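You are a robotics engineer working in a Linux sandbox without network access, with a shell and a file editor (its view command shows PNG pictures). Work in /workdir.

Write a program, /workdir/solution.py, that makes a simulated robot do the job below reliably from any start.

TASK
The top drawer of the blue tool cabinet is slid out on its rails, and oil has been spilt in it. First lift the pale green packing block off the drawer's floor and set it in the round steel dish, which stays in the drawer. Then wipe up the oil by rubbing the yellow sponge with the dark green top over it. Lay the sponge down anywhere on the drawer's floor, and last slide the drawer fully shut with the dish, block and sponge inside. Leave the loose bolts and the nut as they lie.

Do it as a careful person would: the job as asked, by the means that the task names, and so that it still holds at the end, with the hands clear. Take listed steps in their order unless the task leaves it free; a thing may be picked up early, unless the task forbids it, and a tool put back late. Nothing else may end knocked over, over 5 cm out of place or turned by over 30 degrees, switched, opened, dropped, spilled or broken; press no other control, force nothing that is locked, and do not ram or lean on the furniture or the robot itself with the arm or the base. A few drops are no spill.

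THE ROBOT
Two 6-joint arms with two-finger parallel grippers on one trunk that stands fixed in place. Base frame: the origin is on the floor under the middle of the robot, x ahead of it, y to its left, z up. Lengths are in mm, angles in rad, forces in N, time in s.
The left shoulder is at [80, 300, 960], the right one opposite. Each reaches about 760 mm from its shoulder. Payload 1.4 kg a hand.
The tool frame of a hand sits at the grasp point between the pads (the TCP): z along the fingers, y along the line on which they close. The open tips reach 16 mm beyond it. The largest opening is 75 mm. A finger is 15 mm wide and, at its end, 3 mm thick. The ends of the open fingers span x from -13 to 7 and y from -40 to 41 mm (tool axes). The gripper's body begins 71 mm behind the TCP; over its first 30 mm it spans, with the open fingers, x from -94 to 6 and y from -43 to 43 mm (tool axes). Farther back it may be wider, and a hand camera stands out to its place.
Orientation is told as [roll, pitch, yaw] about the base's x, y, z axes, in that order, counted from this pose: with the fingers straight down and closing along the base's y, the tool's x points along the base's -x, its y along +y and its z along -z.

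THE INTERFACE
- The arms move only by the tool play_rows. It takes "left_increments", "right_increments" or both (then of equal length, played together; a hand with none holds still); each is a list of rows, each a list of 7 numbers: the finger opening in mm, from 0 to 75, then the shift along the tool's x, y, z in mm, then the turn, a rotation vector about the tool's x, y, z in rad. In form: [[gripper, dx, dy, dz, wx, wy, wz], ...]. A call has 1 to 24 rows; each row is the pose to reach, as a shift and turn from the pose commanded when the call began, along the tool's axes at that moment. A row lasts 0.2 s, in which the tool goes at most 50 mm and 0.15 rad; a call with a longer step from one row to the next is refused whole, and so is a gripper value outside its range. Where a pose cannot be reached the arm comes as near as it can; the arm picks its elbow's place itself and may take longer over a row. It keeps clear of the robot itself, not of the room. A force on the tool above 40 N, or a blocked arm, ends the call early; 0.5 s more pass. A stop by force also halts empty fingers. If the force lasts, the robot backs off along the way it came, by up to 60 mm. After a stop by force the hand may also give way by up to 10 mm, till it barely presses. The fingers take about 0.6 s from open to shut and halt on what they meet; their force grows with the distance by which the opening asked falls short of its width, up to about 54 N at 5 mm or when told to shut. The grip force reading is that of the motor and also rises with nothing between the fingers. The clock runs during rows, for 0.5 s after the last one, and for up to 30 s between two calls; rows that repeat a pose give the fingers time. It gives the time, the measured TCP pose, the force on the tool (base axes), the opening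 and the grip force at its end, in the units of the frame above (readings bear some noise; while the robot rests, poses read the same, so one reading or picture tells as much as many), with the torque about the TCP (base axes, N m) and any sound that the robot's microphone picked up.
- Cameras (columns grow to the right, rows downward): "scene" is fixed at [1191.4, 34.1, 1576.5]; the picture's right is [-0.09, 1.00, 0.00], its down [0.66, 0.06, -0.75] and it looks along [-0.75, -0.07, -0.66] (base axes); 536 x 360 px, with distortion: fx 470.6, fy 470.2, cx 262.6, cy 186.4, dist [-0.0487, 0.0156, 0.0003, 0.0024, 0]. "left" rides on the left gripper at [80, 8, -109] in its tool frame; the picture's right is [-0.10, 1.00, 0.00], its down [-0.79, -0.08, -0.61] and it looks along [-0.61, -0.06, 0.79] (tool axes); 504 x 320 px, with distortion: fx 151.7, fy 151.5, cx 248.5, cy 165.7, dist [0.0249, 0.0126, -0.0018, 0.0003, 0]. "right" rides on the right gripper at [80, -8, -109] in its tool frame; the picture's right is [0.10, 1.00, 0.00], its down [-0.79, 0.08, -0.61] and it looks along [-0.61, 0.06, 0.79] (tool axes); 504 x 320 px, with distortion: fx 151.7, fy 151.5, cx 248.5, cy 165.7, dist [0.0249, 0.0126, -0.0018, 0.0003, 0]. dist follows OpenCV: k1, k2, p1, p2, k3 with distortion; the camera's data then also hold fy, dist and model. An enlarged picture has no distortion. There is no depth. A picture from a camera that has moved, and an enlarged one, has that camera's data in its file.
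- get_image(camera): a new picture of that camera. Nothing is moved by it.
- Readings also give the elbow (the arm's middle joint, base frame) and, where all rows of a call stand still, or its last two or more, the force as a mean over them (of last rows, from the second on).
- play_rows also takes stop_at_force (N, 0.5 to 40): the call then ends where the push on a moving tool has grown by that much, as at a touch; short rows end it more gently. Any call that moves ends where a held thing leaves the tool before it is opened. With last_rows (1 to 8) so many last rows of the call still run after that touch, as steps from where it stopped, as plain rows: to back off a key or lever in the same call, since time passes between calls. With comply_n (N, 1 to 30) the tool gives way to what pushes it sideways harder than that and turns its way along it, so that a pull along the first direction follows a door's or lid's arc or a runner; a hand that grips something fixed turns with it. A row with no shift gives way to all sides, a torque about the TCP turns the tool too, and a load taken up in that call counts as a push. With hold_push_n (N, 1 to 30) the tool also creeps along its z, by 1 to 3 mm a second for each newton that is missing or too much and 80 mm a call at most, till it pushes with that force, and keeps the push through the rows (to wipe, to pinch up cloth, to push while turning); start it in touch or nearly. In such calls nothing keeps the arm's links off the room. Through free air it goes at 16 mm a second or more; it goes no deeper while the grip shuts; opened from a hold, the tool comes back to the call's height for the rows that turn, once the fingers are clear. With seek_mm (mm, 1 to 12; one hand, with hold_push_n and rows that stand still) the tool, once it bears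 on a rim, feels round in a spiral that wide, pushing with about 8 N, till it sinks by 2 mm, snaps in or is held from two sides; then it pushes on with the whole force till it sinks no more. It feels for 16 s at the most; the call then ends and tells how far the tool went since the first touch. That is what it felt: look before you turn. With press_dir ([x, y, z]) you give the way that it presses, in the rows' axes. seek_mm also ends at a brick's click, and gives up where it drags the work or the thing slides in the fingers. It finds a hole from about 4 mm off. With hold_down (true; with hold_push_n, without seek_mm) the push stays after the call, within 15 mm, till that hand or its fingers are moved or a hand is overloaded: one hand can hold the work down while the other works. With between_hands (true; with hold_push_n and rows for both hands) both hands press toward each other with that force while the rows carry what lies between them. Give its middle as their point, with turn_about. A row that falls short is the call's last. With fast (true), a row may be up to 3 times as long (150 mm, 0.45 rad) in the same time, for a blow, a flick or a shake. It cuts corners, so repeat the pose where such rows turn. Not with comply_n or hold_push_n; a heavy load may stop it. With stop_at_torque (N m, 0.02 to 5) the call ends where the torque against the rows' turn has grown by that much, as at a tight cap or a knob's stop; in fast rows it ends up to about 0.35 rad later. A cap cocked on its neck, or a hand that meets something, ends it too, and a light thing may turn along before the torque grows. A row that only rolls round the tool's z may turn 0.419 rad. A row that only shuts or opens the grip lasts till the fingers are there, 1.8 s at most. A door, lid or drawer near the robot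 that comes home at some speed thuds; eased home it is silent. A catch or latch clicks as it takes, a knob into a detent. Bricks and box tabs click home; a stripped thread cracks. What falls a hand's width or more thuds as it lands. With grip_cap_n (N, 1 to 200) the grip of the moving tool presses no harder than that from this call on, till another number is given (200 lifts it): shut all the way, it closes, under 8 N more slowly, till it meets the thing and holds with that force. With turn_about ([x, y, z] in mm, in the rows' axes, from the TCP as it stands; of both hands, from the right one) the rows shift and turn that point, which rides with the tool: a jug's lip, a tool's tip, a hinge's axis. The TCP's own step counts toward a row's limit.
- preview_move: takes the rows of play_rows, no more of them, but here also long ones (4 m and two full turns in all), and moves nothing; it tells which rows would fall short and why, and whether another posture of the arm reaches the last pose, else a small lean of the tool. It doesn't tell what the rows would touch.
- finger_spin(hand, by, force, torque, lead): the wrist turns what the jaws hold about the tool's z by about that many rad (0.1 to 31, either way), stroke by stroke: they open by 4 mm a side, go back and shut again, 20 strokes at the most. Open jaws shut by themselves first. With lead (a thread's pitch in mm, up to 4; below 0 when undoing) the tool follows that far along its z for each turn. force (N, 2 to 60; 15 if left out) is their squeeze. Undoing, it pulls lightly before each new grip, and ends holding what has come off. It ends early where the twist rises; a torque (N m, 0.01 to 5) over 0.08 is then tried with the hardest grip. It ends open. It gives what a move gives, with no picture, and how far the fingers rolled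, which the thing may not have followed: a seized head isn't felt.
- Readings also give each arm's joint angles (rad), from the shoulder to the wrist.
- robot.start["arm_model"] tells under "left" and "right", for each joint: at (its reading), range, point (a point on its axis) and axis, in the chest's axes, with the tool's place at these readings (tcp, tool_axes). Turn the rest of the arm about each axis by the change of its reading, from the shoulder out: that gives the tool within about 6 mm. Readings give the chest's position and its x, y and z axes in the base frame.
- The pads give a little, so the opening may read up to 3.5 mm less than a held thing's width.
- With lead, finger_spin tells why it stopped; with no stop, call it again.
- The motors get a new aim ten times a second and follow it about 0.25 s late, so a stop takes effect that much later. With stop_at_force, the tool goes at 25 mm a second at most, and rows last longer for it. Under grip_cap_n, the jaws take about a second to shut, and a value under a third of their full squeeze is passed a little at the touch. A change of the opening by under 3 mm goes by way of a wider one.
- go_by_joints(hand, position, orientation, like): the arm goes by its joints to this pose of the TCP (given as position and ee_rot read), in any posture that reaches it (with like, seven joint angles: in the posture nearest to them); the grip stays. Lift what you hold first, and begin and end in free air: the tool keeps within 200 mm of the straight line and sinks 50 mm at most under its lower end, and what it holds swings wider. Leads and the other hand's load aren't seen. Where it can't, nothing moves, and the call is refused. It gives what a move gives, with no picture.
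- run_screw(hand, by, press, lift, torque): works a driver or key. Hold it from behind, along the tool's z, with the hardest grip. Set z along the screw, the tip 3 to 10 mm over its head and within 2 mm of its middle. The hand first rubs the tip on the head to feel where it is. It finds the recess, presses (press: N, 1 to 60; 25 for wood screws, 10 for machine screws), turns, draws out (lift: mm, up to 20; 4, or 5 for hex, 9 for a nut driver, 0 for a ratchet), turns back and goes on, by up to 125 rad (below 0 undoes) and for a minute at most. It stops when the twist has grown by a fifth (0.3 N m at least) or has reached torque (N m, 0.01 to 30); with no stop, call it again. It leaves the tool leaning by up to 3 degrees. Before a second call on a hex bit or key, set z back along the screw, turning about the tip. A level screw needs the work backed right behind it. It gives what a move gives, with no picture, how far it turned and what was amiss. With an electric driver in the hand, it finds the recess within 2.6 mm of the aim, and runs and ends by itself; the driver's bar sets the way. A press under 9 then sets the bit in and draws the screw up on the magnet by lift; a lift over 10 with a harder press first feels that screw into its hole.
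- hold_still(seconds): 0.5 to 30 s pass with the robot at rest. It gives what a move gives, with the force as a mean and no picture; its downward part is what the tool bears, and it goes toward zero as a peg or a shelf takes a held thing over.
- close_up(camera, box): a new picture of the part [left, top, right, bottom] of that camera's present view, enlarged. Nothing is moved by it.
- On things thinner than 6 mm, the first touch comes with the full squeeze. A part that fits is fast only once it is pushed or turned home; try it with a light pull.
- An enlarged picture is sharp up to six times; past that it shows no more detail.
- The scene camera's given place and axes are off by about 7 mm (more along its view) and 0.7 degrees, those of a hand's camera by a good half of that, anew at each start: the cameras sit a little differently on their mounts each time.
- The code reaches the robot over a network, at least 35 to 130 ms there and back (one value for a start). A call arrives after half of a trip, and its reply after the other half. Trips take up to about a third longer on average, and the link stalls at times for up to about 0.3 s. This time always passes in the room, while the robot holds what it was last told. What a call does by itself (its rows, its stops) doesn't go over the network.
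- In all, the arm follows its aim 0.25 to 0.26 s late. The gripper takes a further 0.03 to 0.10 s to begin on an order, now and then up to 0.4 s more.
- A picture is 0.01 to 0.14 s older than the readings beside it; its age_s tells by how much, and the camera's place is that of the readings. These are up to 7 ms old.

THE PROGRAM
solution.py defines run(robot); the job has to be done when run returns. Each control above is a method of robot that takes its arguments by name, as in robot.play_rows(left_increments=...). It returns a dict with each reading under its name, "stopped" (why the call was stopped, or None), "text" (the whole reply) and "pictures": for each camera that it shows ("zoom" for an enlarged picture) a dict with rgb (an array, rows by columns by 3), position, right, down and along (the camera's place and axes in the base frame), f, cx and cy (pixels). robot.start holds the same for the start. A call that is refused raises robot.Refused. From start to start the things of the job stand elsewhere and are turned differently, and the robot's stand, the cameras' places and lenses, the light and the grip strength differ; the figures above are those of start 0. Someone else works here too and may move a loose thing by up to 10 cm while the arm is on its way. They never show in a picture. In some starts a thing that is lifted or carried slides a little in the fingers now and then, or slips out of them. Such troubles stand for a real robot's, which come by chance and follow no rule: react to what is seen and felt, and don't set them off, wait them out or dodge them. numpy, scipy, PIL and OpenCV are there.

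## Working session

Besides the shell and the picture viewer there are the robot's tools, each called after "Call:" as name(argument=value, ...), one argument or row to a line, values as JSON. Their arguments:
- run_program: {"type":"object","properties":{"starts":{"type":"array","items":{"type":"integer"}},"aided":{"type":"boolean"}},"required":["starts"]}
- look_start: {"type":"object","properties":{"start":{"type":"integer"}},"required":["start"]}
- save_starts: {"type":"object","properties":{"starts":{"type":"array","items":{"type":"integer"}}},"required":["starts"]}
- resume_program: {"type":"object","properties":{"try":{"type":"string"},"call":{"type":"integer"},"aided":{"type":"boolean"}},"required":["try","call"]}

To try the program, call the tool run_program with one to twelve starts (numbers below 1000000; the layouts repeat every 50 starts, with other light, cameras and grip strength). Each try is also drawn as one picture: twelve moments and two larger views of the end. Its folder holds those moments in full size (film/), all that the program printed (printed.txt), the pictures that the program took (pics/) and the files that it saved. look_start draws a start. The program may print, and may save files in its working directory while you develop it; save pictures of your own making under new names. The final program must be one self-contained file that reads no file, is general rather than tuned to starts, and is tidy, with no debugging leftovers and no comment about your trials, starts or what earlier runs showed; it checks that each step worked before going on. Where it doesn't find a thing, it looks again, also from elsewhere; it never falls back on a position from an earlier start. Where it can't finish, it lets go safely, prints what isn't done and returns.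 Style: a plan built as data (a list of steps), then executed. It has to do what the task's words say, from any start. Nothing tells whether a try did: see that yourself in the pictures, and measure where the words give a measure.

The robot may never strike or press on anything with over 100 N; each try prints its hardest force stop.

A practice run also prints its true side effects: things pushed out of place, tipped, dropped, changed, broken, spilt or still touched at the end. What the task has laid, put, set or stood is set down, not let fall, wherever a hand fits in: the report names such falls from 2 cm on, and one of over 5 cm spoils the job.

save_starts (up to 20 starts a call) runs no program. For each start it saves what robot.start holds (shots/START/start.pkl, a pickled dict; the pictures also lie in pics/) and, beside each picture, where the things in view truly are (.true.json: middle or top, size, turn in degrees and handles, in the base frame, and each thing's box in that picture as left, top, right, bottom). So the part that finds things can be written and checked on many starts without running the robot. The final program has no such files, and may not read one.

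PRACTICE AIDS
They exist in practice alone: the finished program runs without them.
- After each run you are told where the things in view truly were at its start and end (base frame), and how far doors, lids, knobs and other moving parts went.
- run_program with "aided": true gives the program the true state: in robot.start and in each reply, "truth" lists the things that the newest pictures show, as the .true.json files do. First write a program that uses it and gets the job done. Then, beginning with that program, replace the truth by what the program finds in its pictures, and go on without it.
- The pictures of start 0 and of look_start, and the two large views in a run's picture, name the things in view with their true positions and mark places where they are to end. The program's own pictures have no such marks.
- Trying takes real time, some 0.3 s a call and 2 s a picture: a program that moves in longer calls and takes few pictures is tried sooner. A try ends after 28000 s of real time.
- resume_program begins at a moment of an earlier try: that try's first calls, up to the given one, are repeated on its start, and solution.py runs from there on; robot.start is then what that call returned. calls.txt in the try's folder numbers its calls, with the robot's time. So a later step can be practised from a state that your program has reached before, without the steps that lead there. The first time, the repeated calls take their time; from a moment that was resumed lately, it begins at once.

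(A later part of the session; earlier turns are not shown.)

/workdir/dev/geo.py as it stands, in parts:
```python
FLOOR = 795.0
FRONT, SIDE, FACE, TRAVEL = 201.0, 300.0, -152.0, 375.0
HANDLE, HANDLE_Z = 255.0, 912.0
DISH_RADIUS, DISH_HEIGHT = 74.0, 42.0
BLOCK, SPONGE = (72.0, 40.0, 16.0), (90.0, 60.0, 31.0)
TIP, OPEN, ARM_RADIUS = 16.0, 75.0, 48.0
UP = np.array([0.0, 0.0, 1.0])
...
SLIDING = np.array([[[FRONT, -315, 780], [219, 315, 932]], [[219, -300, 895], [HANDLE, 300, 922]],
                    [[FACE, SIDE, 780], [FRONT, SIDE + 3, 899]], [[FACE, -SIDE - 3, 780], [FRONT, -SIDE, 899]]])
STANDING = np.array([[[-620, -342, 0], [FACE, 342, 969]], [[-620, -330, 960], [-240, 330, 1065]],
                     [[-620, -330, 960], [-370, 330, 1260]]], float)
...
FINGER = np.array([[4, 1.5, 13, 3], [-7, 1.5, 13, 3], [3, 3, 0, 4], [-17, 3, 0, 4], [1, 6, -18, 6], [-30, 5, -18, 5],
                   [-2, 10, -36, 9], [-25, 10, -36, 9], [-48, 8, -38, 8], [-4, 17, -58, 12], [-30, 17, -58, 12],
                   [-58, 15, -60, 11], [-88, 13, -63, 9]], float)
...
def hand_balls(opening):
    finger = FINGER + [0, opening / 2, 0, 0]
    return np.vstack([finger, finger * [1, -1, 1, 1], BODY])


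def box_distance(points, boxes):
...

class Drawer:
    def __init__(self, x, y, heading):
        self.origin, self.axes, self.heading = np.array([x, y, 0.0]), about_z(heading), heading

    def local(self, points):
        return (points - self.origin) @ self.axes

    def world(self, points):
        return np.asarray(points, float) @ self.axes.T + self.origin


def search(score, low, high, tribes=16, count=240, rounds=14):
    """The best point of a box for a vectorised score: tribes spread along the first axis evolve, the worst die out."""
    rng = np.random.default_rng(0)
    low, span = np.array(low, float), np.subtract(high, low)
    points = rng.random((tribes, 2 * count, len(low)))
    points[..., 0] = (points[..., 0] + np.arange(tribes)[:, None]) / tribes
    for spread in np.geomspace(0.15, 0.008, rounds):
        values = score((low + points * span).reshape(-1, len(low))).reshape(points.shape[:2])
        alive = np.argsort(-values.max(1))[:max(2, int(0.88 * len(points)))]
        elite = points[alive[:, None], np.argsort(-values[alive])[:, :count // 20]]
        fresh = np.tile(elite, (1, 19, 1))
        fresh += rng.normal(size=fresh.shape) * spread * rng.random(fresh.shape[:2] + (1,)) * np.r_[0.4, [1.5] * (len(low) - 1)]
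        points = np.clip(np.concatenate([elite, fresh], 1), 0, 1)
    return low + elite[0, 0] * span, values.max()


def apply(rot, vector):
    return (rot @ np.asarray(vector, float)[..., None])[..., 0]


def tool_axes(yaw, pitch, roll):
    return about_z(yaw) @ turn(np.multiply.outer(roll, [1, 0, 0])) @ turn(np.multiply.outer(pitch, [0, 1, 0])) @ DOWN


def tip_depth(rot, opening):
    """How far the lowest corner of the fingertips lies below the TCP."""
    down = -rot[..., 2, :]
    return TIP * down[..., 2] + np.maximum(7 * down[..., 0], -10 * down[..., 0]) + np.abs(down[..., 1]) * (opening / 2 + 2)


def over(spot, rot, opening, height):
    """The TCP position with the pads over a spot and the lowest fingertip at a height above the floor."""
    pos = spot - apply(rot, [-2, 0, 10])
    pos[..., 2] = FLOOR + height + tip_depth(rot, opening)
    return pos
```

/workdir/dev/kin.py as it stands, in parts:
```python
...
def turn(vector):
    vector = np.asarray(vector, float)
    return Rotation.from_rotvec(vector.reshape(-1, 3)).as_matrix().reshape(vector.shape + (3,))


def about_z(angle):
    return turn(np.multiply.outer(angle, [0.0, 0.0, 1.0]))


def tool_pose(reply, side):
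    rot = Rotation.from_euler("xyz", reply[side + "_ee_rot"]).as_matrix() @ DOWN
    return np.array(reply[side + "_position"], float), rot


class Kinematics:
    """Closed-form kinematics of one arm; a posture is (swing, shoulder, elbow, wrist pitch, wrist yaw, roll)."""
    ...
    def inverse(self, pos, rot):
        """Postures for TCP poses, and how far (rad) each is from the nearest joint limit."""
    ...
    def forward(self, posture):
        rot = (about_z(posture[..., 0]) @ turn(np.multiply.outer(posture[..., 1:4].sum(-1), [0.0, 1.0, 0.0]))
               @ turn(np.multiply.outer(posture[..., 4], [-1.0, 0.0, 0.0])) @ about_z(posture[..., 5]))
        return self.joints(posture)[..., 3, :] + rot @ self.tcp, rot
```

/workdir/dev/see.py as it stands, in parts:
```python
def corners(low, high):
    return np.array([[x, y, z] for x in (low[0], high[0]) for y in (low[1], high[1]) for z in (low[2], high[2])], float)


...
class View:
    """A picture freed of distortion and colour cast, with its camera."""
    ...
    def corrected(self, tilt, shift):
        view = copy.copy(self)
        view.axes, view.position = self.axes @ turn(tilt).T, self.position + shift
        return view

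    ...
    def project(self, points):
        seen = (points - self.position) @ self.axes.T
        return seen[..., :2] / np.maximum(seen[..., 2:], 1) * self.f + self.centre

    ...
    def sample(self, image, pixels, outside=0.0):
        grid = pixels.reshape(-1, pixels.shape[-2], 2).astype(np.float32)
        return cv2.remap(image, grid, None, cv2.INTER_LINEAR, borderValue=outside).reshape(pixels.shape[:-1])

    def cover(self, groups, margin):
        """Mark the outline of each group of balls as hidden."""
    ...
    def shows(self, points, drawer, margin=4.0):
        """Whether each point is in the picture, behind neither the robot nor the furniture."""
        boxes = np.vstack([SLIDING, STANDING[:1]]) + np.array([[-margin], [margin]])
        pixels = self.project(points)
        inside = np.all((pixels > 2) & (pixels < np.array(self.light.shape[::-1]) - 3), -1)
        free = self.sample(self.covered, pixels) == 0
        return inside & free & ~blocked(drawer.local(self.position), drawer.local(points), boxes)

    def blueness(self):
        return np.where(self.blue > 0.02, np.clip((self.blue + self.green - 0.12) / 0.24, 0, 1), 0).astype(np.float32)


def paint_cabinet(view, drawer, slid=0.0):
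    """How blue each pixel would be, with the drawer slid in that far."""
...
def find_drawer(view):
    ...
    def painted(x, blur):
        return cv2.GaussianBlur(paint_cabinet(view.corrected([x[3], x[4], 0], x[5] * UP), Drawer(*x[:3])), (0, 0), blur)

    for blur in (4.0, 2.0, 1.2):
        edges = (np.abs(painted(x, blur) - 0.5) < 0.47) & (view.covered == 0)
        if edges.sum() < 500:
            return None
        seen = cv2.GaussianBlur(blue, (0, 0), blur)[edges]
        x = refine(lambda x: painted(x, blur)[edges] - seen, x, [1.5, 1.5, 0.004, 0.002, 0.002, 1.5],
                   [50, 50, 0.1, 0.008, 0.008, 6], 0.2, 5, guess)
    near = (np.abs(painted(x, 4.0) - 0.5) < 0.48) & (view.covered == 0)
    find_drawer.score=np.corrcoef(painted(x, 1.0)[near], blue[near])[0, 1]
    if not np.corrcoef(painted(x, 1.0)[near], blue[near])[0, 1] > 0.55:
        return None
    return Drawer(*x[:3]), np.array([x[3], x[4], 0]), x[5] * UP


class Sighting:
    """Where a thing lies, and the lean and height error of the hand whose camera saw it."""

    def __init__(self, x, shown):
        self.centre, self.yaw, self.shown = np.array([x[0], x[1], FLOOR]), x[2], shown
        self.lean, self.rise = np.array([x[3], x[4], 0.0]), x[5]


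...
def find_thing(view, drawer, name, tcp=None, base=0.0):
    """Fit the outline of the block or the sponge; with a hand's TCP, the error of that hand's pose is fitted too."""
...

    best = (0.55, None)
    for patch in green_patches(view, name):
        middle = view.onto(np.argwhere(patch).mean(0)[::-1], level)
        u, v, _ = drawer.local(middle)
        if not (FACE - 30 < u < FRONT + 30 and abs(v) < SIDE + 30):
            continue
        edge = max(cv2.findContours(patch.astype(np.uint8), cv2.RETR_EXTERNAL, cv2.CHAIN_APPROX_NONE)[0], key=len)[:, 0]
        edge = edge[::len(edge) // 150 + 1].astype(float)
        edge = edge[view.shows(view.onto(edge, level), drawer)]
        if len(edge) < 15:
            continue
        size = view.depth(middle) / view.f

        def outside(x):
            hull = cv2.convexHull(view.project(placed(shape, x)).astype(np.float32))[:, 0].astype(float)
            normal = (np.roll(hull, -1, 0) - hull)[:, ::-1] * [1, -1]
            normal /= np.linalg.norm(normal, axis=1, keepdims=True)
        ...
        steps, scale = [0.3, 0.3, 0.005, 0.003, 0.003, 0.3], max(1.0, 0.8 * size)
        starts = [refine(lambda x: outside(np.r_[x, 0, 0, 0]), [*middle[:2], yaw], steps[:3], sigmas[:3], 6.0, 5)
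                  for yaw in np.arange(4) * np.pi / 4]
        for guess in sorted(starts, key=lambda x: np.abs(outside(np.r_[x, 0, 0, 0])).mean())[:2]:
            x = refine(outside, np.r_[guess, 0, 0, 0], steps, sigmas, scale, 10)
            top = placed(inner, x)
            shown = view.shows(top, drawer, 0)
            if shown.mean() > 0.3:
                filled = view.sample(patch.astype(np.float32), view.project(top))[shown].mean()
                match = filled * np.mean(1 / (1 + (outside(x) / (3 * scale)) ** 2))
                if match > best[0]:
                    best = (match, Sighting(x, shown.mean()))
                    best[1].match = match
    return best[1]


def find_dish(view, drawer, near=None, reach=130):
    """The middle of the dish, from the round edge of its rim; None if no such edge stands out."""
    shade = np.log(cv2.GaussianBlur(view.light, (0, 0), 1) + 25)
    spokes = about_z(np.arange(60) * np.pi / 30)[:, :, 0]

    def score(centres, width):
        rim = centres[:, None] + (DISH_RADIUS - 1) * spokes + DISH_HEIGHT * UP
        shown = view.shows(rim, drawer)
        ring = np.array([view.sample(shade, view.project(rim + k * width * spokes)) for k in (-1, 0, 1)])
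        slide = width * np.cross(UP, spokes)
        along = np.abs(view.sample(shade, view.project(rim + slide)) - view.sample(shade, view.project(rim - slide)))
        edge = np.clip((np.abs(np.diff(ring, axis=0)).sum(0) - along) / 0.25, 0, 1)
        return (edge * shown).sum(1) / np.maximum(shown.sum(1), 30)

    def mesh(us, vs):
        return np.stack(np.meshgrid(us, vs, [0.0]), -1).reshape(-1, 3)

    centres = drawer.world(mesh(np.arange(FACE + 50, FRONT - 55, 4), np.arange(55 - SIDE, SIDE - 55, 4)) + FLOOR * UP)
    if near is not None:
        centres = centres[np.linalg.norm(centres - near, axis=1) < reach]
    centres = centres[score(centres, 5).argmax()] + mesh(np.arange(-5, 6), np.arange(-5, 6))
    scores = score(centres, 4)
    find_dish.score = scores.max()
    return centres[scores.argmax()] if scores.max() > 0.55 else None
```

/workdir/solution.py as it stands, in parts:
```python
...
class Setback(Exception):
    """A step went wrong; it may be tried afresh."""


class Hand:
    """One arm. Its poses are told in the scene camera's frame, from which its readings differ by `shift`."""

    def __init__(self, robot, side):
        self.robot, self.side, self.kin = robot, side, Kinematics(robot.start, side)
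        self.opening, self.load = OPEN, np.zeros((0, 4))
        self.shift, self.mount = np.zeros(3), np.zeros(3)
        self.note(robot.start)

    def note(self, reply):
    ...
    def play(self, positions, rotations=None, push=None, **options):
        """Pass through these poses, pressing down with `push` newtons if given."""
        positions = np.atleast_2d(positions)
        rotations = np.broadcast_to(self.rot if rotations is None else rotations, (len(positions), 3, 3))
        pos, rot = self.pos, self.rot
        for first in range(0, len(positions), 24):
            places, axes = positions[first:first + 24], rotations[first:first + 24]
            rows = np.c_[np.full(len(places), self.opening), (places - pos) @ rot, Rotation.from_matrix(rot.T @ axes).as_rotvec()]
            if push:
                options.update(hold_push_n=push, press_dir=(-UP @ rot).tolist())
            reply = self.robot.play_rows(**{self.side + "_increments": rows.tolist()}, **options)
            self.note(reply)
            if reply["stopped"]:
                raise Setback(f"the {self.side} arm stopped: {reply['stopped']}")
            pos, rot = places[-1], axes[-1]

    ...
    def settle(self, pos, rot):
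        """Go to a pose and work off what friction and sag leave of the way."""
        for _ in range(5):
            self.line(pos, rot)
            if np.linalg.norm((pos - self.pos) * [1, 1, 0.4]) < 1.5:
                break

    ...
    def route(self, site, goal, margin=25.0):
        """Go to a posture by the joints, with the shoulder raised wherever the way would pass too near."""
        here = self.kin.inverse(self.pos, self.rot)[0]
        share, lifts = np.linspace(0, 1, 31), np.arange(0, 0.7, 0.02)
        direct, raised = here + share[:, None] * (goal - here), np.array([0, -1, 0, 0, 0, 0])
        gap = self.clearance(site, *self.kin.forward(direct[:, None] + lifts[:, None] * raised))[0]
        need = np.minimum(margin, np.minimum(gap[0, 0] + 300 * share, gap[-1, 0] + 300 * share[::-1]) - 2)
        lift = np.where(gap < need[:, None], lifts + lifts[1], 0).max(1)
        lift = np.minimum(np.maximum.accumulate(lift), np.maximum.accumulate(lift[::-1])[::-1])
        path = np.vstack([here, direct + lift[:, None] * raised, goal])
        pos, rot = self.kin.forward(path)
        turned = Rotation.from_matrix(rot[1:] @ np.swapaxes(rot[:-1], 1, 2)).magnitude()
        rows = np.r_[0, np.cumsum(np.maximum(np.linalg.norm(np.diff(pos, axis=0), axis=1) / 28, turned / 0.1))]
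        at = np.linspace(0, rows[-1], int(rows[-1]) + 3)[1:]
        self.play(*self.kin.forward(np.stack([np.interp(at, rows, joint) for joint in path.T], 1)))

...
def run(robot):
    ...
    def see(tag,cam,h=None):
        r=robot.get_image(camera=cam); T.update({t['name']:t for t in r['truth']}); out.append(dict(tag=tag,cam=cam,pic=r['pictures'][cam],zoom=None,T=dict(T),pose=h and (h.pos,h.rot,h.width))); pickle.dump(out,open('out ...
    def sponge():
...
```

View /workdir/dev/v.png

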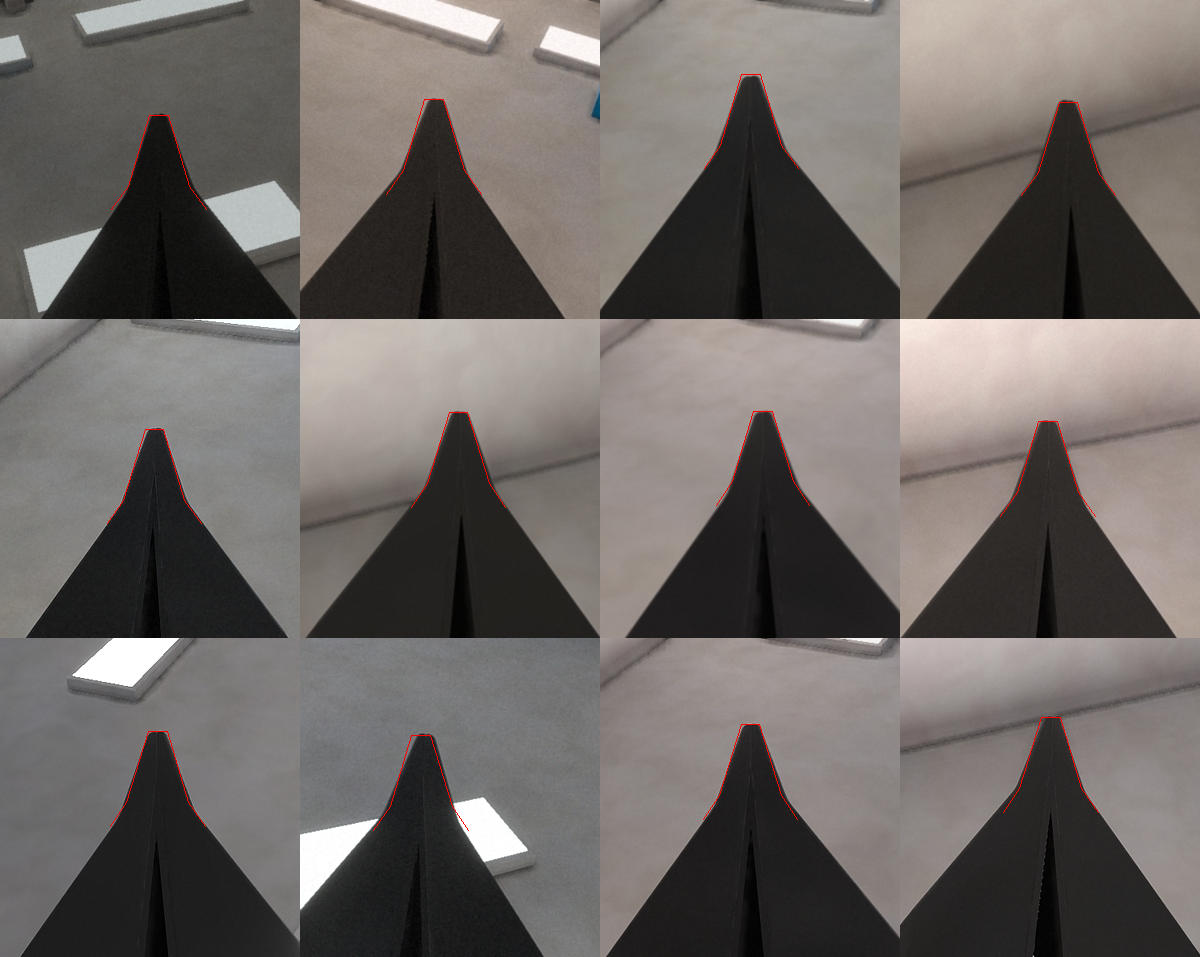

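```bash
cd /workdir/dev; mkdir -p old; cp geo.py see.py arm.py old/
python - <<'E'
import re
g=open('geo.py').read()
a=g.index('class Drawer:'); b=g.index('def search(')
g=g[:a]+'''class Drawer:
    """The frame of the fully open drawer, and how far it has slid in from there."""

    def __init__(self, x, y, heading):
        self.origin, self.axes, self.heading = np.array([x, y, 0.0]), about_z(heading), heading
        self.slid = 0.0

    def local(self, points):
        return (points - self.origin) @ self.axes

    def world(self, points):
        return np.asarray(points, float) @ self.axes.T + self.origin

    def boxes(self):
        return np.vstack([SLIDING - [self.slid, 0, 0], STANDING])


class Obstacles:
    """The furniture, the dish, and upright posts (x, y, radius, height) that stand for other things in the drawer."""

    def __init__(self, drawer, dish=None, posts=()):
        self.drawer, self.dish, self.posts = drawer, dish, posts

    def distance(self, points):
        gap = box_distance(self.drawer.local(points), self.drawer.boxes())
        low = points[..., 2] < FLOOR + DISH_HEIGHT + 60
        x, y, z = (points[low] - FLOOR * UP).T.astype(np.float32)
        sides = [(np.hypot(x - a, y - b) - radius, z - height) for a, b, radius, height in self.posts]
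        if self.dish is not None:
            out = np.hypot(x - self.dish[0], y - self.dish[1])
            wall = np.interp(z, [0, DISH_HEIGHT], [DISH_FLOOR, DISH_RADIUS - 2])
            sides.append((np.maximum(wall - out, out - DISH_RADIUS), z - DISH_HEIGHT))
        nearest = gap[low]
        for beside, above in sides:
            outside = np.hypot(np.maximum(beside, 0), np.maximum(above, 0))
            nearest = np.minimum(nearest, outside + np.minimum(np.maximum(beside, above), 0))
        gap[low] = nearest
        return gap


'''+g[b:]
g=g.replace("DISH_RADIUS, DISH_HEIGHT = 74.0, 42.0\nBLOCK, SPONGE = (72.0, 40.0, 16.0), (90.0, 60.0, 31.0)","DISH_RADIUS, DISH_FLOOR, DISH_HEIGHT = 74.0, 62.0, 42.0\nSIZES = {\"block\": np.array([72.0, 40.0, 16.0]), \"sponge\": np.array([90.0, 60.0, 31.0])}")
a=g.index('def over(')
g=g[:a].rstrip()+'\n'
open('geo.py','w').write(g)

s=open('see.py').read()
s=s.replace("boxes = np.vstack([SLIDING, STANDING[:1]]) + np.array([[-margin], [margin]])","boxes = drawer.boxes()[:len(SLIDING) + 1] + np.array([[-margin], [margin]])")
s=s.replace("    find_drawer.score=np.corrcoef(painted(x, 1.0)[near], blue[near])[0, 1]\n","").replace("    find_dish.score = scores.max()\n","").replace("                    best[1].match = match\n","")
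s=s.replace('''class Sighting:''','''def find_slide(view, drawer):
    """How far the drawer has slid in."""
    blue, free = view.blueness(), view.covered == 0

    def misfit(slid):
        return np.square(paint_cabinet(view, drawer, slid) - blue)[free].sum()

    rough = min(np.linspace(0, TRAVEL, 51), key=misfit)
    return min(np.clip(rough + np.arange(-6, 7), 0, TRAVEL), key=misfit)


class Sighting:''')
s=s.replace('''        self.centre, self.yaw, self.shown = np.array([x[0], x[1], FLOOR]), x[2], shown
        self.lean, self.rise = np.array([x[3], x[4], 0.0]), x[5]
''','''        self.centre, self.axes, self.shown = np.array([x[0], x[1], FLOOR]), about_z(x[2]), shown
        self.lean, self.rise = np.array([x[3], x[4], 0.0]), x[5]

    def world(self, points):
        return points @ self.axes.T + self.centre
''')
s=s.replace('''        edge = edge[::len(edge) // 150 + 1].astype(float)
''','''        patch = cv2.fillPoly(np.zeros(patch.shape, np.float32), [edge], 1)
        edge = edge[::len(edge) // 150 + 1].astype(float)
''').replace("view.sample(patch.astype(np.float32), view.project(top))","view.sample(patch, view.project(top))")
s+='''

def find_tips(view, apex):
    """How far (along the picture's right and down) the wedge of the shut fingers shows from its due place."""
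    across, down = np.meshgrid(np.arange(-28, 28.1, 0.5), np.arange(-36, 36.1, 0.5))
    shade = view.sample(np.log(view.light + 25), view.project(apex) + np.dstack([across, down]) * view.f / view.depth(apex))
    outside = np.maximum(np.abs(across) - np.interp(down, [0, 15, 20], [2, 6.5, 10]), -down)
    band = (np.abs(outside) < 2.5) & (down < 20)
    outer, inner = band & (outside > 0), band & (outside < 0)
    score = cv2.filter2D(shade, -1, outer / outer.sum() - inner / inner.sum()) * (np.hypot(across, down) < 14)
    return np.array([across.flat[score.argmax()], down.flat[score.argmax()]]) if score.max() > 0.25 else None


class FloorMap:
    """The drawer's floor from above: which cells show, and which stand out as yellowish or bright."""

    CELL = 2.0

    def __init__(self, view, drawer):
        u, v = np.meshgrid(np.arange(FACE, FRONT - drawer.slid, self.CELL), np.arange(-SIDE, SIDE, self.CELL))
        self.points = drawer.world(np.dstack([u, v, np.full(u.shape, FLOOR)]))
        self.shown, pixels = view.shows(self.points, drawer, 8), view.project(self.points)

        def relief(image):
            flat = view.sample(image, pixels)
            flat = np.where(self.shown, flat - np.median(flat[self.shown]), 0)
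            ground = cv2.medianBlur(np.clip(127 * flat + 127.5, 0, 255).astype(np.uint8), 81) / 127 - 1
            return cv2.GaussianBlur(flat - ground, (0, 0), 1.3) * self.shown

        bright = relief(np.log(view.light + 8))
        self.yellow, self.bright = (relief(view.blue) < -0.04) & (bright > -0.3), bright > 0.3

    def oil(self):
        """The points of the broadest patch, if it is broad enough for a spill."""
        marks = cv2.morphologyEx((self.yellow | self.bright).astype(np.uint8), cv2.MORPH_CLOSE, np.ones((3, 3)))
        depth = cv2.distanceTransform(np.pad(marks, 1), cv2.DIST_L2, 5)[1:-1, 1:-1] * self.CELL
        if depth.max() < 16:
            return None
        labels = cv2.connectedComponents(cv2.morphologyEx(marks, cv2.MORPH_OPEN, np.ones((5, 5))))[1]
        return self.points[labels == labels.flat[depth.argmax()]]

    def small_parts(self, oil):
        """Posts round the bright specks away from the oil: the bolts and the nut."""
        count, labels, stats, _ = cv2.connectedComponentsWithStats(self.bright.astype(np.uint8))
        posts = []
        for index in 1 + np.flatnonzero(stats[1:, 4] > 20):
            points = self.points[labels == index]
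            (x, y), radius = cv2.minEnclosingCircle(points[:, :2].astype(np.float32))
            if radius < 45 and np.linalg.norm(oil[:, :2] - [x, y], axis=1).min() > 30:
                posts.append((x, y, radius, 12.0))
        return posts
'''
open('see.py','w').write(s)
E
cat > arm.py <<'E'


class Setback(Exception):
    """A step went wrong; it may be tried afresh."""


class Hand:
    """One arm. Its poses are told in the scene camera's frame, from which its readings differ by `shift`."""

    def __init__(self, robot, side):
        self.robot, self.side, self.kin = robot, side, Kinematics(robot.start, side)
        self.opening, self.load, self.parked = OPEN, None, False
        self.shift, self.mount = np.zeros(3), np.zeros(3)
        self.note(robot.start)

    def note(self, reply):
        pos, self.rot = tool_pose(reply, self.side)
        self.pos, self.force = pos - self.shift, np.array(reply[self.side + "_force"])
        self.width, self.text = reply[self.side + "_width"], reply.get("text", "")

    def register(self, change):
        self.shift, self.pos, self.kin.base = self.shift + change, self.pos - change, self.kin.base - change

    def outline(self):
        """Groups of balls that enclose the fingers, the gripper, what it holds, its camera and the arm."""
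        balls, count = hand_balls(self.width), len(FINGER)
        groups = [balls[:count], balls[count:2 * count], balls[2 * count:-4], balls[-4:]]
        groups[:0] = [] if self.load is None else [self.load]
        joints = self.kin.joints(self.kin.inverse(self.pos, self.rot)[0])
        return ([np.c_[group[:, :3] @ self.rot.T + self.pos, group[:, 3]] for group in groups]
                + [np.c_[joints[i:i + 2], [42, 42]] for i in range(3)])

    def view(self):
        view = View(self.robot.get_image(camera=self.side)["pictures"][self.side])
        view = view.corrected(np.zeros(3), self.rot @ self.mount - self.shift)
        view.cover(self.outline()[:-4], 2)
        return view

    def clearance(self, obstacles, pos, rot, opening, landing=True):
        """Per pose: the least gap (mm) to the obstacles, and the room (rad) left in the joints.

        In a landing the fingertips and what they hold may come down to the floor."""
        balls = hand_balls(opening)
        may_land = balls[:, 2] > -30
        if self.load is not None:
            balls, may_land = np.vstack([balls, self.load]), np.r_[may_land, [True] * len(self.load)]
        posture, room = self.kin.inverse(pos, rot)
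        _, elbow, pitch, wrist = np.moveaxis(self.kin.joints(posture), -2, 0)
        arm = np.stack([wrist, pitch, 0.7 * pitch + 0.3 * elbow], -2)
        points = np.concatenate([pos[..., None, :] + balls[:, :3] @ np.swapaxes(rot, -1, -2), arm], -2)
        floor = np.where(np.r_[may_land & landing, [False] * 3], np.inf, points[..., 2] - FLOOR)
        sizes = np.r_[balls[:, 3] + 0.05 * np.linalg.norm(balls[:, [0, 2]], axis=1), [ARM_RADIUS] * 3]
        return (np.minimum(obstacles.distance(points), floor) - sizes).min(-1), room

    def play(self, positions, rotations=None, push=None, **options):
        """Pass through these poses, pressing down with `push` newtons if given."""
        positions = np.atleast_2d(positions)
        rotations = np.broadcast_to(self.rot if rotations is None else rotations, (len(positions), 3, 3))
        pos, rot, self.parked = self.pos, self.rot, False
        for first in range(0, len(positions), 24):
            places, axes = positions[first:first + 24], rotations[first:first + 24]
            rows = np.c_[np.full(len(places), self.opening), (places - pos) @ rot, Rotation.from_matrix(rot.T @ axes).as_rotvec()]
            if push:
                options.update(hold_push_n=push, press_dir=(-UP @ rot).tolist())
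            reply = self.robot.play_rows(**{self.side + "_increments": rows.tolist()}, **options)
            self.note(reply)
            if reply["stopped"]:
                raise Setback(f"the {self.side} arm stopped: {reply['stopped']}")
            pos, rot = places[-1], axes[-1]

    def line(self, pos, rot=None, step=15.0, **options):
        spin = Rotation.from_matrix((self.rot if rot is None else rot) @ self.rot.T).as_rotvec()
        count = int(max(np.linalg.norm(pos - self.pos) / step, np.linalg.norm(spin) * 180 / step)) + 1
        share = np.arange(1, count + 1)[:, None] / count
        self.play(self.pos + share * (pos - self.pos), turn(share * spin) @ self.rot, **options)

    def settle(self, pos, rot, within=1.5):
        """Go to a pose and work off what friction and sag leave of the way."""
        for _ in range(5):
            self.line(pos, rot)
            if np.linalg.norm((pos - self.pos) * [1, 1, 0.5]) < within:
                break

    def touch_down(self):
        """Sink until the hand, or what it holds, bears lightly on something."""
        for _ in range(8):
            height = self.pos[2]
            self.play([self.pos] * 7, push=3)
            if height - self.pos[2] < 6:
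                break

    def grip(self, opening, force=200):
        self.opening = opening
        self.play([self.pos] * 6, grip_cap_n=force)

    def route(self, obstacles, goal, margin=25.0):
        """Go to a posture by the joints, with the shoulder raised wherever the way would pass too near."""
        here = self.kin.inverse(self.pos, self.rot)[0]
        share, lifts = np.linspace(0, 1, 31), np.arange(0, 0.7, 0.01)
        direct, raised = here + share[:, None] * (goal - here), np.array([0, -1, 0, 0, 0, 0])
        poses = self.kin.forward(direct[:, None] + lifts[:, None] * raised)
        gap = self.clearance(obstacles, *poses, max(self.opening, self.width), landing=False)[0]
        along = np.r_[0, np.cumsum(np.linalg.norm(np.diff(poses[0][:, 0], axis=0), axis=1))]
        need = np.minimum(margin, np.minimum(gap[0, 0] + 0.25 * along, gap[-1, 0] + 0.25 * (along[-1] - along)) - 3)
        lift = np.where(gap < need[:, None], lifts + lifts[1], 0).max(1)
        lift = np.minimum(np.maximum.accumulate(lift), np.maximum.accumulate(lift[::-1])[::-1])
        path = np.vstack([here, direct + lift[:, None] * raised, goal])
        pos, rot = self.kin.forward(path)
        turned = Rotation.from_matrix(rot[1:] @ np.swapaxes(rot[:-1], 1, 2)).magnitude()
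        rows = np.r_[0, np.cumsum(np.maximum(np.linalg.norm(np.diff(pos, axis=0), axis=1) / margin, turned / 0.1))]
        at = np.linspace(0, rows[-1], int(rows[-1]) + 3)[1:]
        self.play(*self.kin.forward(np.stack([np.interp(at, rows, joint) for joint in path.T], 1)))

    def go(self, obstacles, pos, rot, margin=25.0, within=4.0):
        self.route(obstacles, self.kin.inverse(pos, rot)[0], margin)
        if np.linalg.norm(pos - self.pos) > within:
            self.settle(pos, rot, within)

    def standoff(self, obstacles, pos, rot, height):
        """The position nearest to `height` above a pose that leaves a wide gap all round."""
        side = np.arange(-60, 61, 12)
        shifts = np.stack(np.meshgrid(side, side, np.arange(0, 150, 10)), -1).reshape(-1, 3)
        places = pos + height * UP + shifts
        gap, room = self.clearance(obstacles, places, np.tile(rot, (len(places), 1, 1)), max(self.opening, self.width))
        return places[np.argmax(6 * np.minimum(gap, 28) + 1500 * np.minimum(room, 0) - np.linalg.norm(shifts, axis=1))]

    def rest_posture(self, wrist=1.1):
        return np.array([0.3 if self.side == "left" else -0.3, -0.45, 2.0, wrist, 0, 0])

    def park(self, obstacles):
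        """Rise clear of whatever is at the fingers, and go where the arm hides nothing."""
        if not self.parked:
            heights = np.arange(0, 56, 5)
            room = self.kin.inverse(self.pos + heights[:, None] * UP, np.tile(self.rot, (len(heights), 1, 1)))[1]
            self.line(self.pos + max(heights[room > -0.04], default=0) * UP, step=10)
            self.route(obstacles, self.rest_posture())
            self.parked = True

    def calibrate(self, obstacles):
        """Learn how the camera sits on its mount, from the shut fingers seen against the ceiling."""
        self.opening = 0.0
        for wrist in (0.0, -0.3, 0.3):
            self.route(obstacles, self.rest_posture(wrist))
            view = self.view()
            offset = find_tips(view, self.pos + self.rot @ [7, 0, 15])
            if offset is not None:
                self.mount -= offset @ view.axes[:2] @ self.rot
                break
        self.opening = OPEN
        self.route(obstacles, self.rest_posture())
        self.parked = True
E
cat > plan.py <<'E'


PAD = np.array([[x, y, z] for y in (-0.5, 0.5) for z, back in ((16, -11), (6, -16), (-4, -22), (-14, -30))
                for x in np.linspace(back, 7, 4)])
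SAFE = 4.0


class Hold:
    """Poses of a hand in the frame of the thing that it takes, whose origin lies on the floor."""

    def __init__(self, offset, axes, opening):
        self.offset, self.axes, self.opening = offset, axes, opening

    @classmethod
    def over(cls, angles, spots, opening, height):
        """With the pads over spots (x, y) and the lowest fingertip at a height above the floor."""
        axes = tool_axes(*angles.T)
        return cls(np.c_[spots - apply(axes, [-2, 0, 10])[:, :2], height + tip_depth(axes, opening)], axes, opening)

    def first(self):
        return Hold(self.offset[0], self.axes[0], self.opening)

    def at(self, centre, axes):
        return centre + apply(axes, self.offset), axes @ self.axes

    def straddle(self, size):
        """How far the pads stay from a box as they come down, and how much of it they then have between them."""
        half = size * [0.5, 0.5, 1]
        beyond = np.abs(self.offset[:, None] + (PAD * [1, self.opening, 1]) @ np.swapaxes(self.axes, 1, 2)) - half + [5, 5, 0]
        gap = np.maximum(np.linalg.norm(np.maximum(beyond[..., :2], 0), axis=-1) - 5, 2 * beyond[..., 2]).min(-1)
        middle, way = self.offset + apply(self.axes, [-2, 0, 10]), self.axes[..., 1] + 1e-6
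        first, second = (-half - middle) / way, (half - 4 * UP - middle) / way
        enter, leave = np.minimum(first, second).max(-1), np.maximum(first, second).min(-1)
        return gap, np.minimum(leave, self.opening / 2) - np.maximum(enter, -self.opening / 2)

    def load(self, size):
        """Balls in the tool's frame that stand for the thing held."""
        radius = size[2] / 2
        centres = np.array([[x, y, 0] for x in (-1, 0, 1) for y in (-1, 1)]) * (size / 2 - radius + 2) + radius * UP
        return np.c_[(centres - self.offset) @ self.axes, np.full(len(centres), radius)]


def comfort(hand, obstacles, pos, rot, opening, rise=40.0):
    """The gap round a hand that comes down to a pose; below SAFE, and falling steeply, where it can't."""
    gap, room = hand.clearance(obstacles, pos, rot, opening)
    room = np.minimum(room, hand.kin.inverse(pos + rise * UP, rot)[1])
    return np.minimum(gap, 15) + 2 * np.minimum(gap - SAFE, 0) + 600 * np.minimum(room, 0)


def strain(values, scales):
    return np.square(values / np.asarray(scales)).sum(-1)


def skew(yaw):
    return np.degrees(np.arcsin(np.abs(np.sin(yaw))))


def best_of(hands, rate, low, high):
    """The hand and the point of a box with the best merit, and their comfort; `rate` gives both."""
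    found = [(*search(lambda x: rate(hand, x)[0], low, high), hand) for hand in hands]
    x, _, hand = max(found, key=lambda entry: entry[1])
    return hand, x[None], rate(hand, x[None])[1][0]


def in_dish(dish, block, x):
    """Poses of the block on the dish's floor, from its turn, two tilts and a shift."""
    axes = turn(np.c_[x[:, 1:3], 0 * x[:, 0]]) @ about_z(x[:, 0]) @ block.axes
    return dish + np.c_[x[:, 3:5], 2 + np.abs(axes[:, 2, :2]) @ SIZES["block"][:2] / 2], axes


DISH_RANGE, DISH_SCALES = np.array([np.pi, 0.35, 0.35, 14, 14]), [1.8, 0.17, 0.17, 8, 8]


def plan_block_hold(hands, site):
    block, obstacles = site.things["block"], site.obstacles("block")

    def holds(x):
        return Hold.over(x[:, :3], x[:, 3:4] * [1, 0], 56.0, 1)

    def rate(hand, x):
        hold = holds(x)
        pick = comfort(hand, obstacles, *hold.at(block.centre, block.axes), hold.opening)
        place = comfort(hand, obstacles, *hold.at(*in_dish(site.dish, block, x[:, 4:])), 48.0, 55)
        cost = (skew(x[:, 0]) / 7) ** 2 + strain(x[:, 1:], [0.44, 0.1, 12, *DISH_SCALES])
        return np.minimum(pick, place) + 0.2 * (pick + place) - cost, np.minimum(pick, place)

    span = np.array([1.05, 0.26, 24, *DISH_RANGE])
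    hand, x, ease = best_of(hands, rate, [-np.pi / 2, *-span], [1.5 * np.pi, *span])
    return hand, holds(x).first(), ease


def plan_block_place(hand, hold, site):
    block, obstacles = site.things["block"], site.obstacles("block")

    def rate(hand, x):
        ease = comfort(hand, obstacles, *hold.at(*in_dish(site.dish, block, x)), 48.0, 55)
        return ease - strain(x, DISH_SCALES), ease

    _, x, ease = best_of([hand], rate, -DISH_RANGE, DISH_RANGE)
    centre, axes = in_dish(site.dish, block, x)
    return *hold.at(centre[0], axes[0]), ease


def wipe_spots(site):
    """Where the sponge's middle goes: lanes across the drawer, from the innermost outward, each with its two ends."""
    oil = site.drawer.local(site.oil)
    middle, half = (oil.min(0) + oil.max(0)) / 2, np.maximum(np.ptp(oil, axis=0) / 2 - [16, 10, 0], [8, 25, 0])
    lanes = np.linspace(-1, 1, int(half[0] / 7) + 2)
    return site.drawer.world(middle + np.array([[[u, v, 0] for v in (-1, 1)] for u in lanes]) * half)


def wipe_comfort(hand, obstacles, hold, axes, spots):
    ends = spots[[0, -1]].reshape(-1, 3)
    return np.min([comfort(hand, obstacles, *hold.at(spot, axes), 35.0, 20) for spot in ends], 0)


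def plan_sponge_hold(hands, site):
    sponge, obstacles, spots = site.things["sponge"], site.obstacles("sponge"), wipe_spots(site)

    def holds(x):
        return Hold.over(np.c_[np.where(x[:, 0] > 0, np.pi, 0), x[:, 1:3]], x[:, 3:4] * [1, 0], OPEN, 7)

    def rate(hand, x):
        hold = holds(x)
        pick = comfort(hand, obstacles, *hold.at(sponge.centre, sponge.axes), OPEN)
        wipe = wipe_comfort(hand, obstacles, hold, about_z(x[:, 4]) @ sponge.axes, spots)
        return np.minimum(pick, wipe) + 0.2 * (pick + wipe) - strain(x[:, 1:], [0.4, 0.07, 7, 1.8]), np.minimum(pick, wipe)

    span = np.array([1, 0.9, 0.14, 18, np.pi])
    hand, x, ease = best_of(hands, rate, -span, span)
    return hand, holds(x).first(), ease


def plan_wipe(hand, hold, site):
    """How the sponge is best turned for wiping."""
    sponge, obstacles, turns = site.things["sponge"], site.obstacles("sponge"), np.linspace(-np.pi, np.pi, 181)
    ease = wipe_comfort(hand, obstacles, hold, about_z(turns) @ sponge.axes, wipe_spots(site))
    best = np.argmax(ease - (turns / 1.8) ** 2)
    return about_z(turns[best]) @ sponge.axes, ease[best]


def plan_pinch(hands, site):
    """A hold on a corner of the sponge, for where the hand has no room to take it by its middle."""
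    sponge, obstacles = site.things["sponge"], site.obstacles("sponge")

    def holds(x):
        return Hold.over(x[:, :3], x[:, 3:5], opening, 2)

    def rate(hand, x):
        hold = holds(x)
        ease = comfort(hand, obstacles, *hold.at(sponge.centre, sponge.axes), opening, 35)
        gap, chord = hold.straddle(SIZES["sponge"])
        lack = 3 * np.maximum(6 - gap, 0) + np.maximum(36 - chord, 0) + np.maximum(skew(x[:, 0]) - 50, 0)
        return ease - lack - strain(x[:, 1:3], [0.6, 0.2]), ease

    span, found = np.array([np.pi, 1.05, 0.5, 45, 30]), []
    for opening in (OPEN, 58.0):
        hand, x, ease = best_of(hands, rate, -span, span)
        found.append((rate(hand, x)[0][0], hand, holds(x).first(), ease))
    return max(found, key=lambda entry: entry[0])[1:]


def plan_lay(hand, hold, site, here, suits):
    """A pose in which the held sponge lies on free floor; `suits` rates its centres and axes there."""
    obstacles, drawer = site.obstacles("sponge"), site.drawer

    def placed(x):
        return drawer.world(np.c_[x[:, 1:3], np.full(len(x), FLOOR)]), about_z(x[:, 0]) @ here[1]

    def rate(hand, x):
        centres, axes = placed(x)
        ease = comfort(hand, obstacles, *hold.at(centres, axes), hold.opening)
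        return ease + suits(centres, axes, x) - strain(centres - here[0], 100) - (x[:, 0] / 0.8) ** 2, ease

    _, x, ease = best_of([hand], rate, [-np.pi, FACE + 120, 60 - SIDE, -0.7], [np.pi, FRONT - drawer.slid - 40, SIDE - 60, 0.7])
    centres, axes = placed(x)
    return *hold.at(centres[0], axes[0]), ease


def plan_push(hands, site):
    """A pose of the shut fingertips on the handle, from which the arm can follow the drawer all the way in."""
    drawer = site.drawer

    def poses(x, u):
        rot = tool_axes(drawer.heading + np.pi + x[:, 1], -x[:, 2], x[:, 3])
        return drawer.world(np.c_[np.full(len(x), u), x[:, 0], np.full(len(x), HANDLE_Z)]) - apply(rot, [-2, 0, TIP]), rot

    def rate(hand, x):
        stations = np.linspace(HANDLE - drawer.slid + 45, HANDLE - TRAVEL - 40, 4)
        room = np.min([hand.kin.inverse(*poses(x, u))[1] for u in stations], 0)
        gap = hand.clearance(site.obstacles(), *poses(x, HANDLE - drawer.slid + 25), 0.0)[0]
        ease = np.minimum(gap, 20) + 600 * np.minimum(room, 0)
        return ease + 100 * np.minimum(room, 0.25) - strain(x - [0, 0, 0.9, 0], [150, 0.26, 0.17, 0.15]), ease

    hand, x, ease = best_of(hands, rate, [-260, -0.8, 0.6, -0.5], [260, 0.8, 1.3, 0.5])
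    pos, rot = poses(x, HANDLE - drawer.slid)
    return hand, pos[0], rot[0], ease


def plan_survey(hands, obstacles, spot):
    """A pose from which a hand's camera looks down on a spot."""

    def poses(x):
        rot = tool_axes(*x[:, :3].T)
        return spot + x[:, 3:] - apply(rot, [80, 0, -109]), rot

    def rate(hand, x):
        pos, rot = poses(x)
        gap, room = hand.clearance(obstacles, pos, rot, OPEN, landing=False)
        aim = -(apply(rot, [-0.3, 0, 0.95]) * x[:, 3:]).sum(1) / np.linalg.norm(x[:, 3:], axis=1)
        ease = np.minimum(gap, 45) + 600 * np.minimum(room - 0.1, 0)
        return ease + 60 * aim - strain(x[:, 3:], [40, 40, 100]), ease

    hand, x, ease = best_of(hands, rate, [-np.pi, -0.9, -0.6, -200, -200, 220], [np.pi, 0.9, 0.6, 200, 200, 400])
    pos, rot = poses(x)
    return hand, pos[0], rot[0], ease
E
cat > job.py <<'E'


class Site:
    """What the cameras have shown of the drawer and of the things in it."""

    def __init__(self, robot, hands):
        self.robot, self.hands = robot, hands
        self.drawer, self.correction, self.view = None, (np.zeros(3), np.zeros(3)), None
        self.things, self.dish, self.in_scene = {}, None, set()
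        self.spill, self.oil, self.parts = None, None, []

    def obstacles(self, without=None):
        posts = list(self.parts)
        for name, thing in self.things.items():
            length, width, height = SIZES[name]
            if name != without:
                ends = thing.world(np.outer([-0.5, 0.5], [length - width + 5, 0, 0]))
                posts += [(x, y, 0.6 * width, height) for x, y, _ in ends]
        return Obstacles(self.drawer, self.dish, posts)

    def scene_view(self):
        view = View(self.robot.get_image(camera="scene")["pictures"]["scene"])
        for hand in self.hands:
            view.cover(hand.outline(), 10)
        return view

    def find_drawer(self):
        found = find_drawer(self.scene_view())
        if found is not None:
            self.drawer, *self.correction = found
        return found is not None

    def look(self):
        """Take in the drawer and whatever the scene camera shows in it."""
        self.view = self.scene_view().corrected(*self.correction)
        slid = find_slide(self.view, self.drawer)
        if abs(slid - self.drawer.slid) > 4:
            change = self.drawer.axes[:, 0] * (self.drawer.slid - slid)
            self.drawer.slid = slid
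            self.parts = [(x + change[0], y + change[1], *size) for x, y, *size in self.parts]
            self.spill = None if self.spill is None else self.spill + change
        self.in_scene = {name for name in ("dish", *SIZES) if self.sight(name, self.view)}

    def sight(self, name, view, tcp=None):
        found = find_dish(view, self.drawer) if name == "dish" else find_thing(view, self.drawer, name, tcp)
        if found is not None and name == "dish":
            self.dish = found
        elif found is not None:
            self.things[name] = found
        return found is not None

    def surveys(self, spots):
        """Views from a hand's camera above each of these spots in turn."""
        for spot in spots:
            hand, pos, rot, ease = plan_survey(self.hands, self.obstacles(), spot)
            if ease > 25:
                hand.opening = OPEN
                hand.go(self.obstacles(), pos, rot, margin=35, within=15)
                view, tcp = hand.view(), hand.pos
                hand.park(self.obstacles())
                yield view, tcp

    def floor_spots(self):
        return self.drawer.world([[80 - self.drawer.slid / 2, v, FLOOR] for v in (0, -190, 190)])

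    def locate(self, name):
        """Make sure of a thing's place, from above if the scene camera doesn't show it."""
        if name not in self.in_scene and not any(self.sight(name, *seen) for seen in self.surveys(self.floor_spots())):
            raise Setback(f"the {name} is not to be seen")

    def floor(self, view):
        rim = about_z(np.arange(16) * np.pi / 8)[:, :, 0] * DISH_RADIUS + self.dish
        solids = [np.vstack([rim, rim + DISH_HEIGHT * UP])]
        solids += [thing.world(corners(SIZES[name] * [-0.5, -0.5, 0], SIZES[name] * [0.5, 0.5, 1])) for name, thing in self.things.items()]
        view.cover([np.c_[points, np.zeros(len(points))] for points in solids], 9)
        return FloorMap(view, self.drawer)

    def find_spill(self):
        for view, _ in itertools.chain([(self.view, None)], self.surveys(self.floor_spots())):
            floor = self.floor(view)
            self.spill = floor.oil()
            if self.spill is not None:
                self.parts = floor.small_parts(self.spill)
                return
        raise Setback("the oil is not to be seen")


class Job:
    def __init__(self, robot):
        self.hands = [Hand(robot, side) for side in ("left", "right")]
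        self.site = Site(robot, self.hands)
        self.hand, self.hold, self.pose = None, None, None
        self.ready, self.wiped, self.pushed_home = False, False, False

    def stand_back(self):
        """Set down what is held, take the hands away and look."""
        for hand in self.hands:
            if hand.load is not None:
                if hand.width > 4:
                    hand.touch_down()
                self.release()
        if self.site.drawer is not None:
            for hand in self.hands:
                hand.park(self.site.obstacles())
        if self.ready:
            self.site.look()

    def get_ready(self):
        if not self.site.find_drawer():
            for hand in self.hands:
                hand.line(np.minimum(hand.pos + 80 * UP, [np.inf, np.inf, 1100]))
            raise Setback("the drawer is not to be seen")
        for hand in self.hands:
            hand.park(self.site.obstacles())
            hand.calibrate(self.site.obstacles())
        self.ready = self.site.find_drawer()

    def is_ready(self):
        return self.ready

    def resight(self, name, tolerance):
        """Look at a thing with the hand's camera, and tie the hand's readings to where it shows."""
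        hand, known = self.hand, self.site.things[name]
        seen = find_thing(hand.view(), self.site.drawer, name, hand.pos)
        if seen is None:
            raise Setback(f"the hand's camera doesn't show the {name}")
        if seen.axes[:, 0] @ known.axes[:, 0] < 0:
            seen.axes = about_z(np.pi) @ seen.axes
        change = seen.centre - known.centre
        if np.linalg.norm(change) > tolerance or seen.axes[:, 0] @ known.axes[:, 0] < np.cos(0.35):
            raise Setback(f"the {name} is no longer where it was")
        hand.register(change - seen.rise * UP)
        known.axes = seen.axes
        return np.linalg.norm(change)

    def reach(self, name, hand, hold, ease):
        """Bring the open fingers just above a thing, guided by the hand's camera."""
        if ease < SAFE:
            raise Setback(f"no hand has room to take the {name}")
        self.hand, self.hold, hand.opening = hand, hold, hold.opening
        thing, height = self.site.things[name], SIZES[name][2]
        pos, rot = hold.at(thing.centre, thing.axes)
        hand.go(self.site.obstacles(), hand.standoff(self.site.obstacles(name), pos, rot, height + 35), rot)
        self.resight(name, 32)
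        pos, rot = hold.at(thing.centre, thing.axes)
        hand.go(self.site.obstacles(name), pos + (height + 20) * UP, rot, margin=10)
        for _ in range(3):
            pos, rot = hold.at(thing.centre, thing.axes)
            hand.settle(pos + (height + 7) * UP, rot)
            if self.resight(name, 15) < 2.5:
                break
        return hold.at(thing.centre, thing.axes)

    def close_on(self, name, force, least):
        hand, thing = self.hand, self.site.things[name]
        hand.load = self.hold.load(SIZES[name])
        hand.grip(0.0, force)
        if hand.width < least:
            raise Setback(f"the fingers missed the {name}")

    def release(self):
        self.hand.load = None
        self.hand.grip(self.hold.opening)

    def pick_block(self):
        self.site.locate("dish")
        pos, rot = self.reach("block", *plan_block_hold(self.hands, self.site))
        self.hand.line(pos + 6 * UP, rot, step=5)
        self.hand.touch_down()
        if self.hand.pos[2] > pos[2] + 9:
            raise Setback("the fingers didn't reach the floor beside the block")
        self.hand.register((self.hand.pos[2] - pos[2] + 1) * UP)
        self.close_on("block", 30, 20)
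        self.hand.line(self.hand.pos + 45 * UP, step=8)

    def place_block(self):
        hand, site = self.hand, self.site
        for tolerance in (0, 4, 4, 8):
            pos, rot, ease = plan_block_place(hand, self.hold, site)
            if ease < SAFE:
                raise Setback("the hand has no room in the dish")
            hand.go(site.obstacles("block"), pos + (DISH_HEIGHT + 14) * UP, rot, margin=14)
            dish = find_dish(hand.view(), site.drawer, site.dish)
            if dish is None:
                dish = find_dish(site.scene_view().corrected(*site.correction), site.drawer, site.dish)
            if dish is None:
                raise Setback("the dish is not to be seen")
            change = dish - site.dish
            if np.linalg.norm(change) < 15:
                break
            site.dish = dish
        hand.settle(pos + change + (DISH_HEIGHT + 10) * UP, rot, 3)
        hand.line(pos + change + 8 * UP, rot, step=6)
        hand.touch_down()
        self.hold.opening = min(hand.width + 14, OPEN)
        self.release()

    def block_in_dish(self):
        self.site.locate("dish")
        self.site.locate("block")
        return np.linalg.norm(self.site.things["block"].centre - self.site.dish) < DISH_FLOOR - 20

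    def lay_sponge(self, suits):
        hand = self.hand
        axes = hand.rot @ self.hold.axes.T
        here = (hand.pos - axes @ self.hold.offset) * [1, 1, 0] + FLOOR * UP, about_z(np.arctan2(axes[1, 0], axes[0, 0]))
        pos, rot, ease = plan_lay(hand, self.hold, self.site, here, suits)
        if ease < SAFE:
            raise Setback("there is no free place for the sponge")
        hand.go(self.site.obstacles("sponge"), pos + 14 * UP, rot, margin=12)
        hand.line(pos + 4 * UP, rot, step=5)
        hand.touch_down()
        self.release()

    def free_sponge(self):
        """Take the sponge by a corner and bring it out to where a hand can take it properly."""
        obstacles = self.site.obstacles("sponge")

        def graspable(centres, axes, x):
            holds = [Hold.over(np.c_[np.full(len(x), yaw), x[:, 3], 0 * x[:, 3]], np.zeros((len(x), 2)), OPEN, 7) for yaw in (0, np.pi)]
            return np.max([np.min([comfort(hand, obstacles, *hold.at(centres, about_z(slip) @ axes), OPEN) for slip in (-0.3, 0.3)], 0)
                           for hand in self.hands for hold in holds], 0)

        pos, rot = self.reach("sponge", *plan_pinch(self.hands, self.site))
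        self.hand.line(pos + 2 * UP, rot, step=5)
        self.hand.touch_down()
        self.close_on("sponge", 8, 4)
        self.hand.line(self.hand.pos + 16 * UP, step=5)
        self.lay_sponge(graspable)

    def pick_sponge(self):
        for _ in range(3):
            hand, hold, ease = plan_sponge_hold(self.hands, self.site)
            if ease > SAFE + 2:
                break
            self.free_sponge()
            self.stand_back()
            self.site.locate("sponge")
        pos, rot = self.reach("sponge", hand, hold, ease)
        hand.line(pos, rot, step=5)
        hand.settle(pos, rot, 2)
        self.close_on("sponge", 10, 8)
        hand.line(hand.pos + 20 * UP, step=6)

    def wipe(self):
        hand, obstacles = self.hand, self.site.obstacles("sponge")
        axes, ease = plan_wipe(hand, self.hold, self.site)
        if ease < SAFE:
            raise Setback("the hand has no room over the oil")
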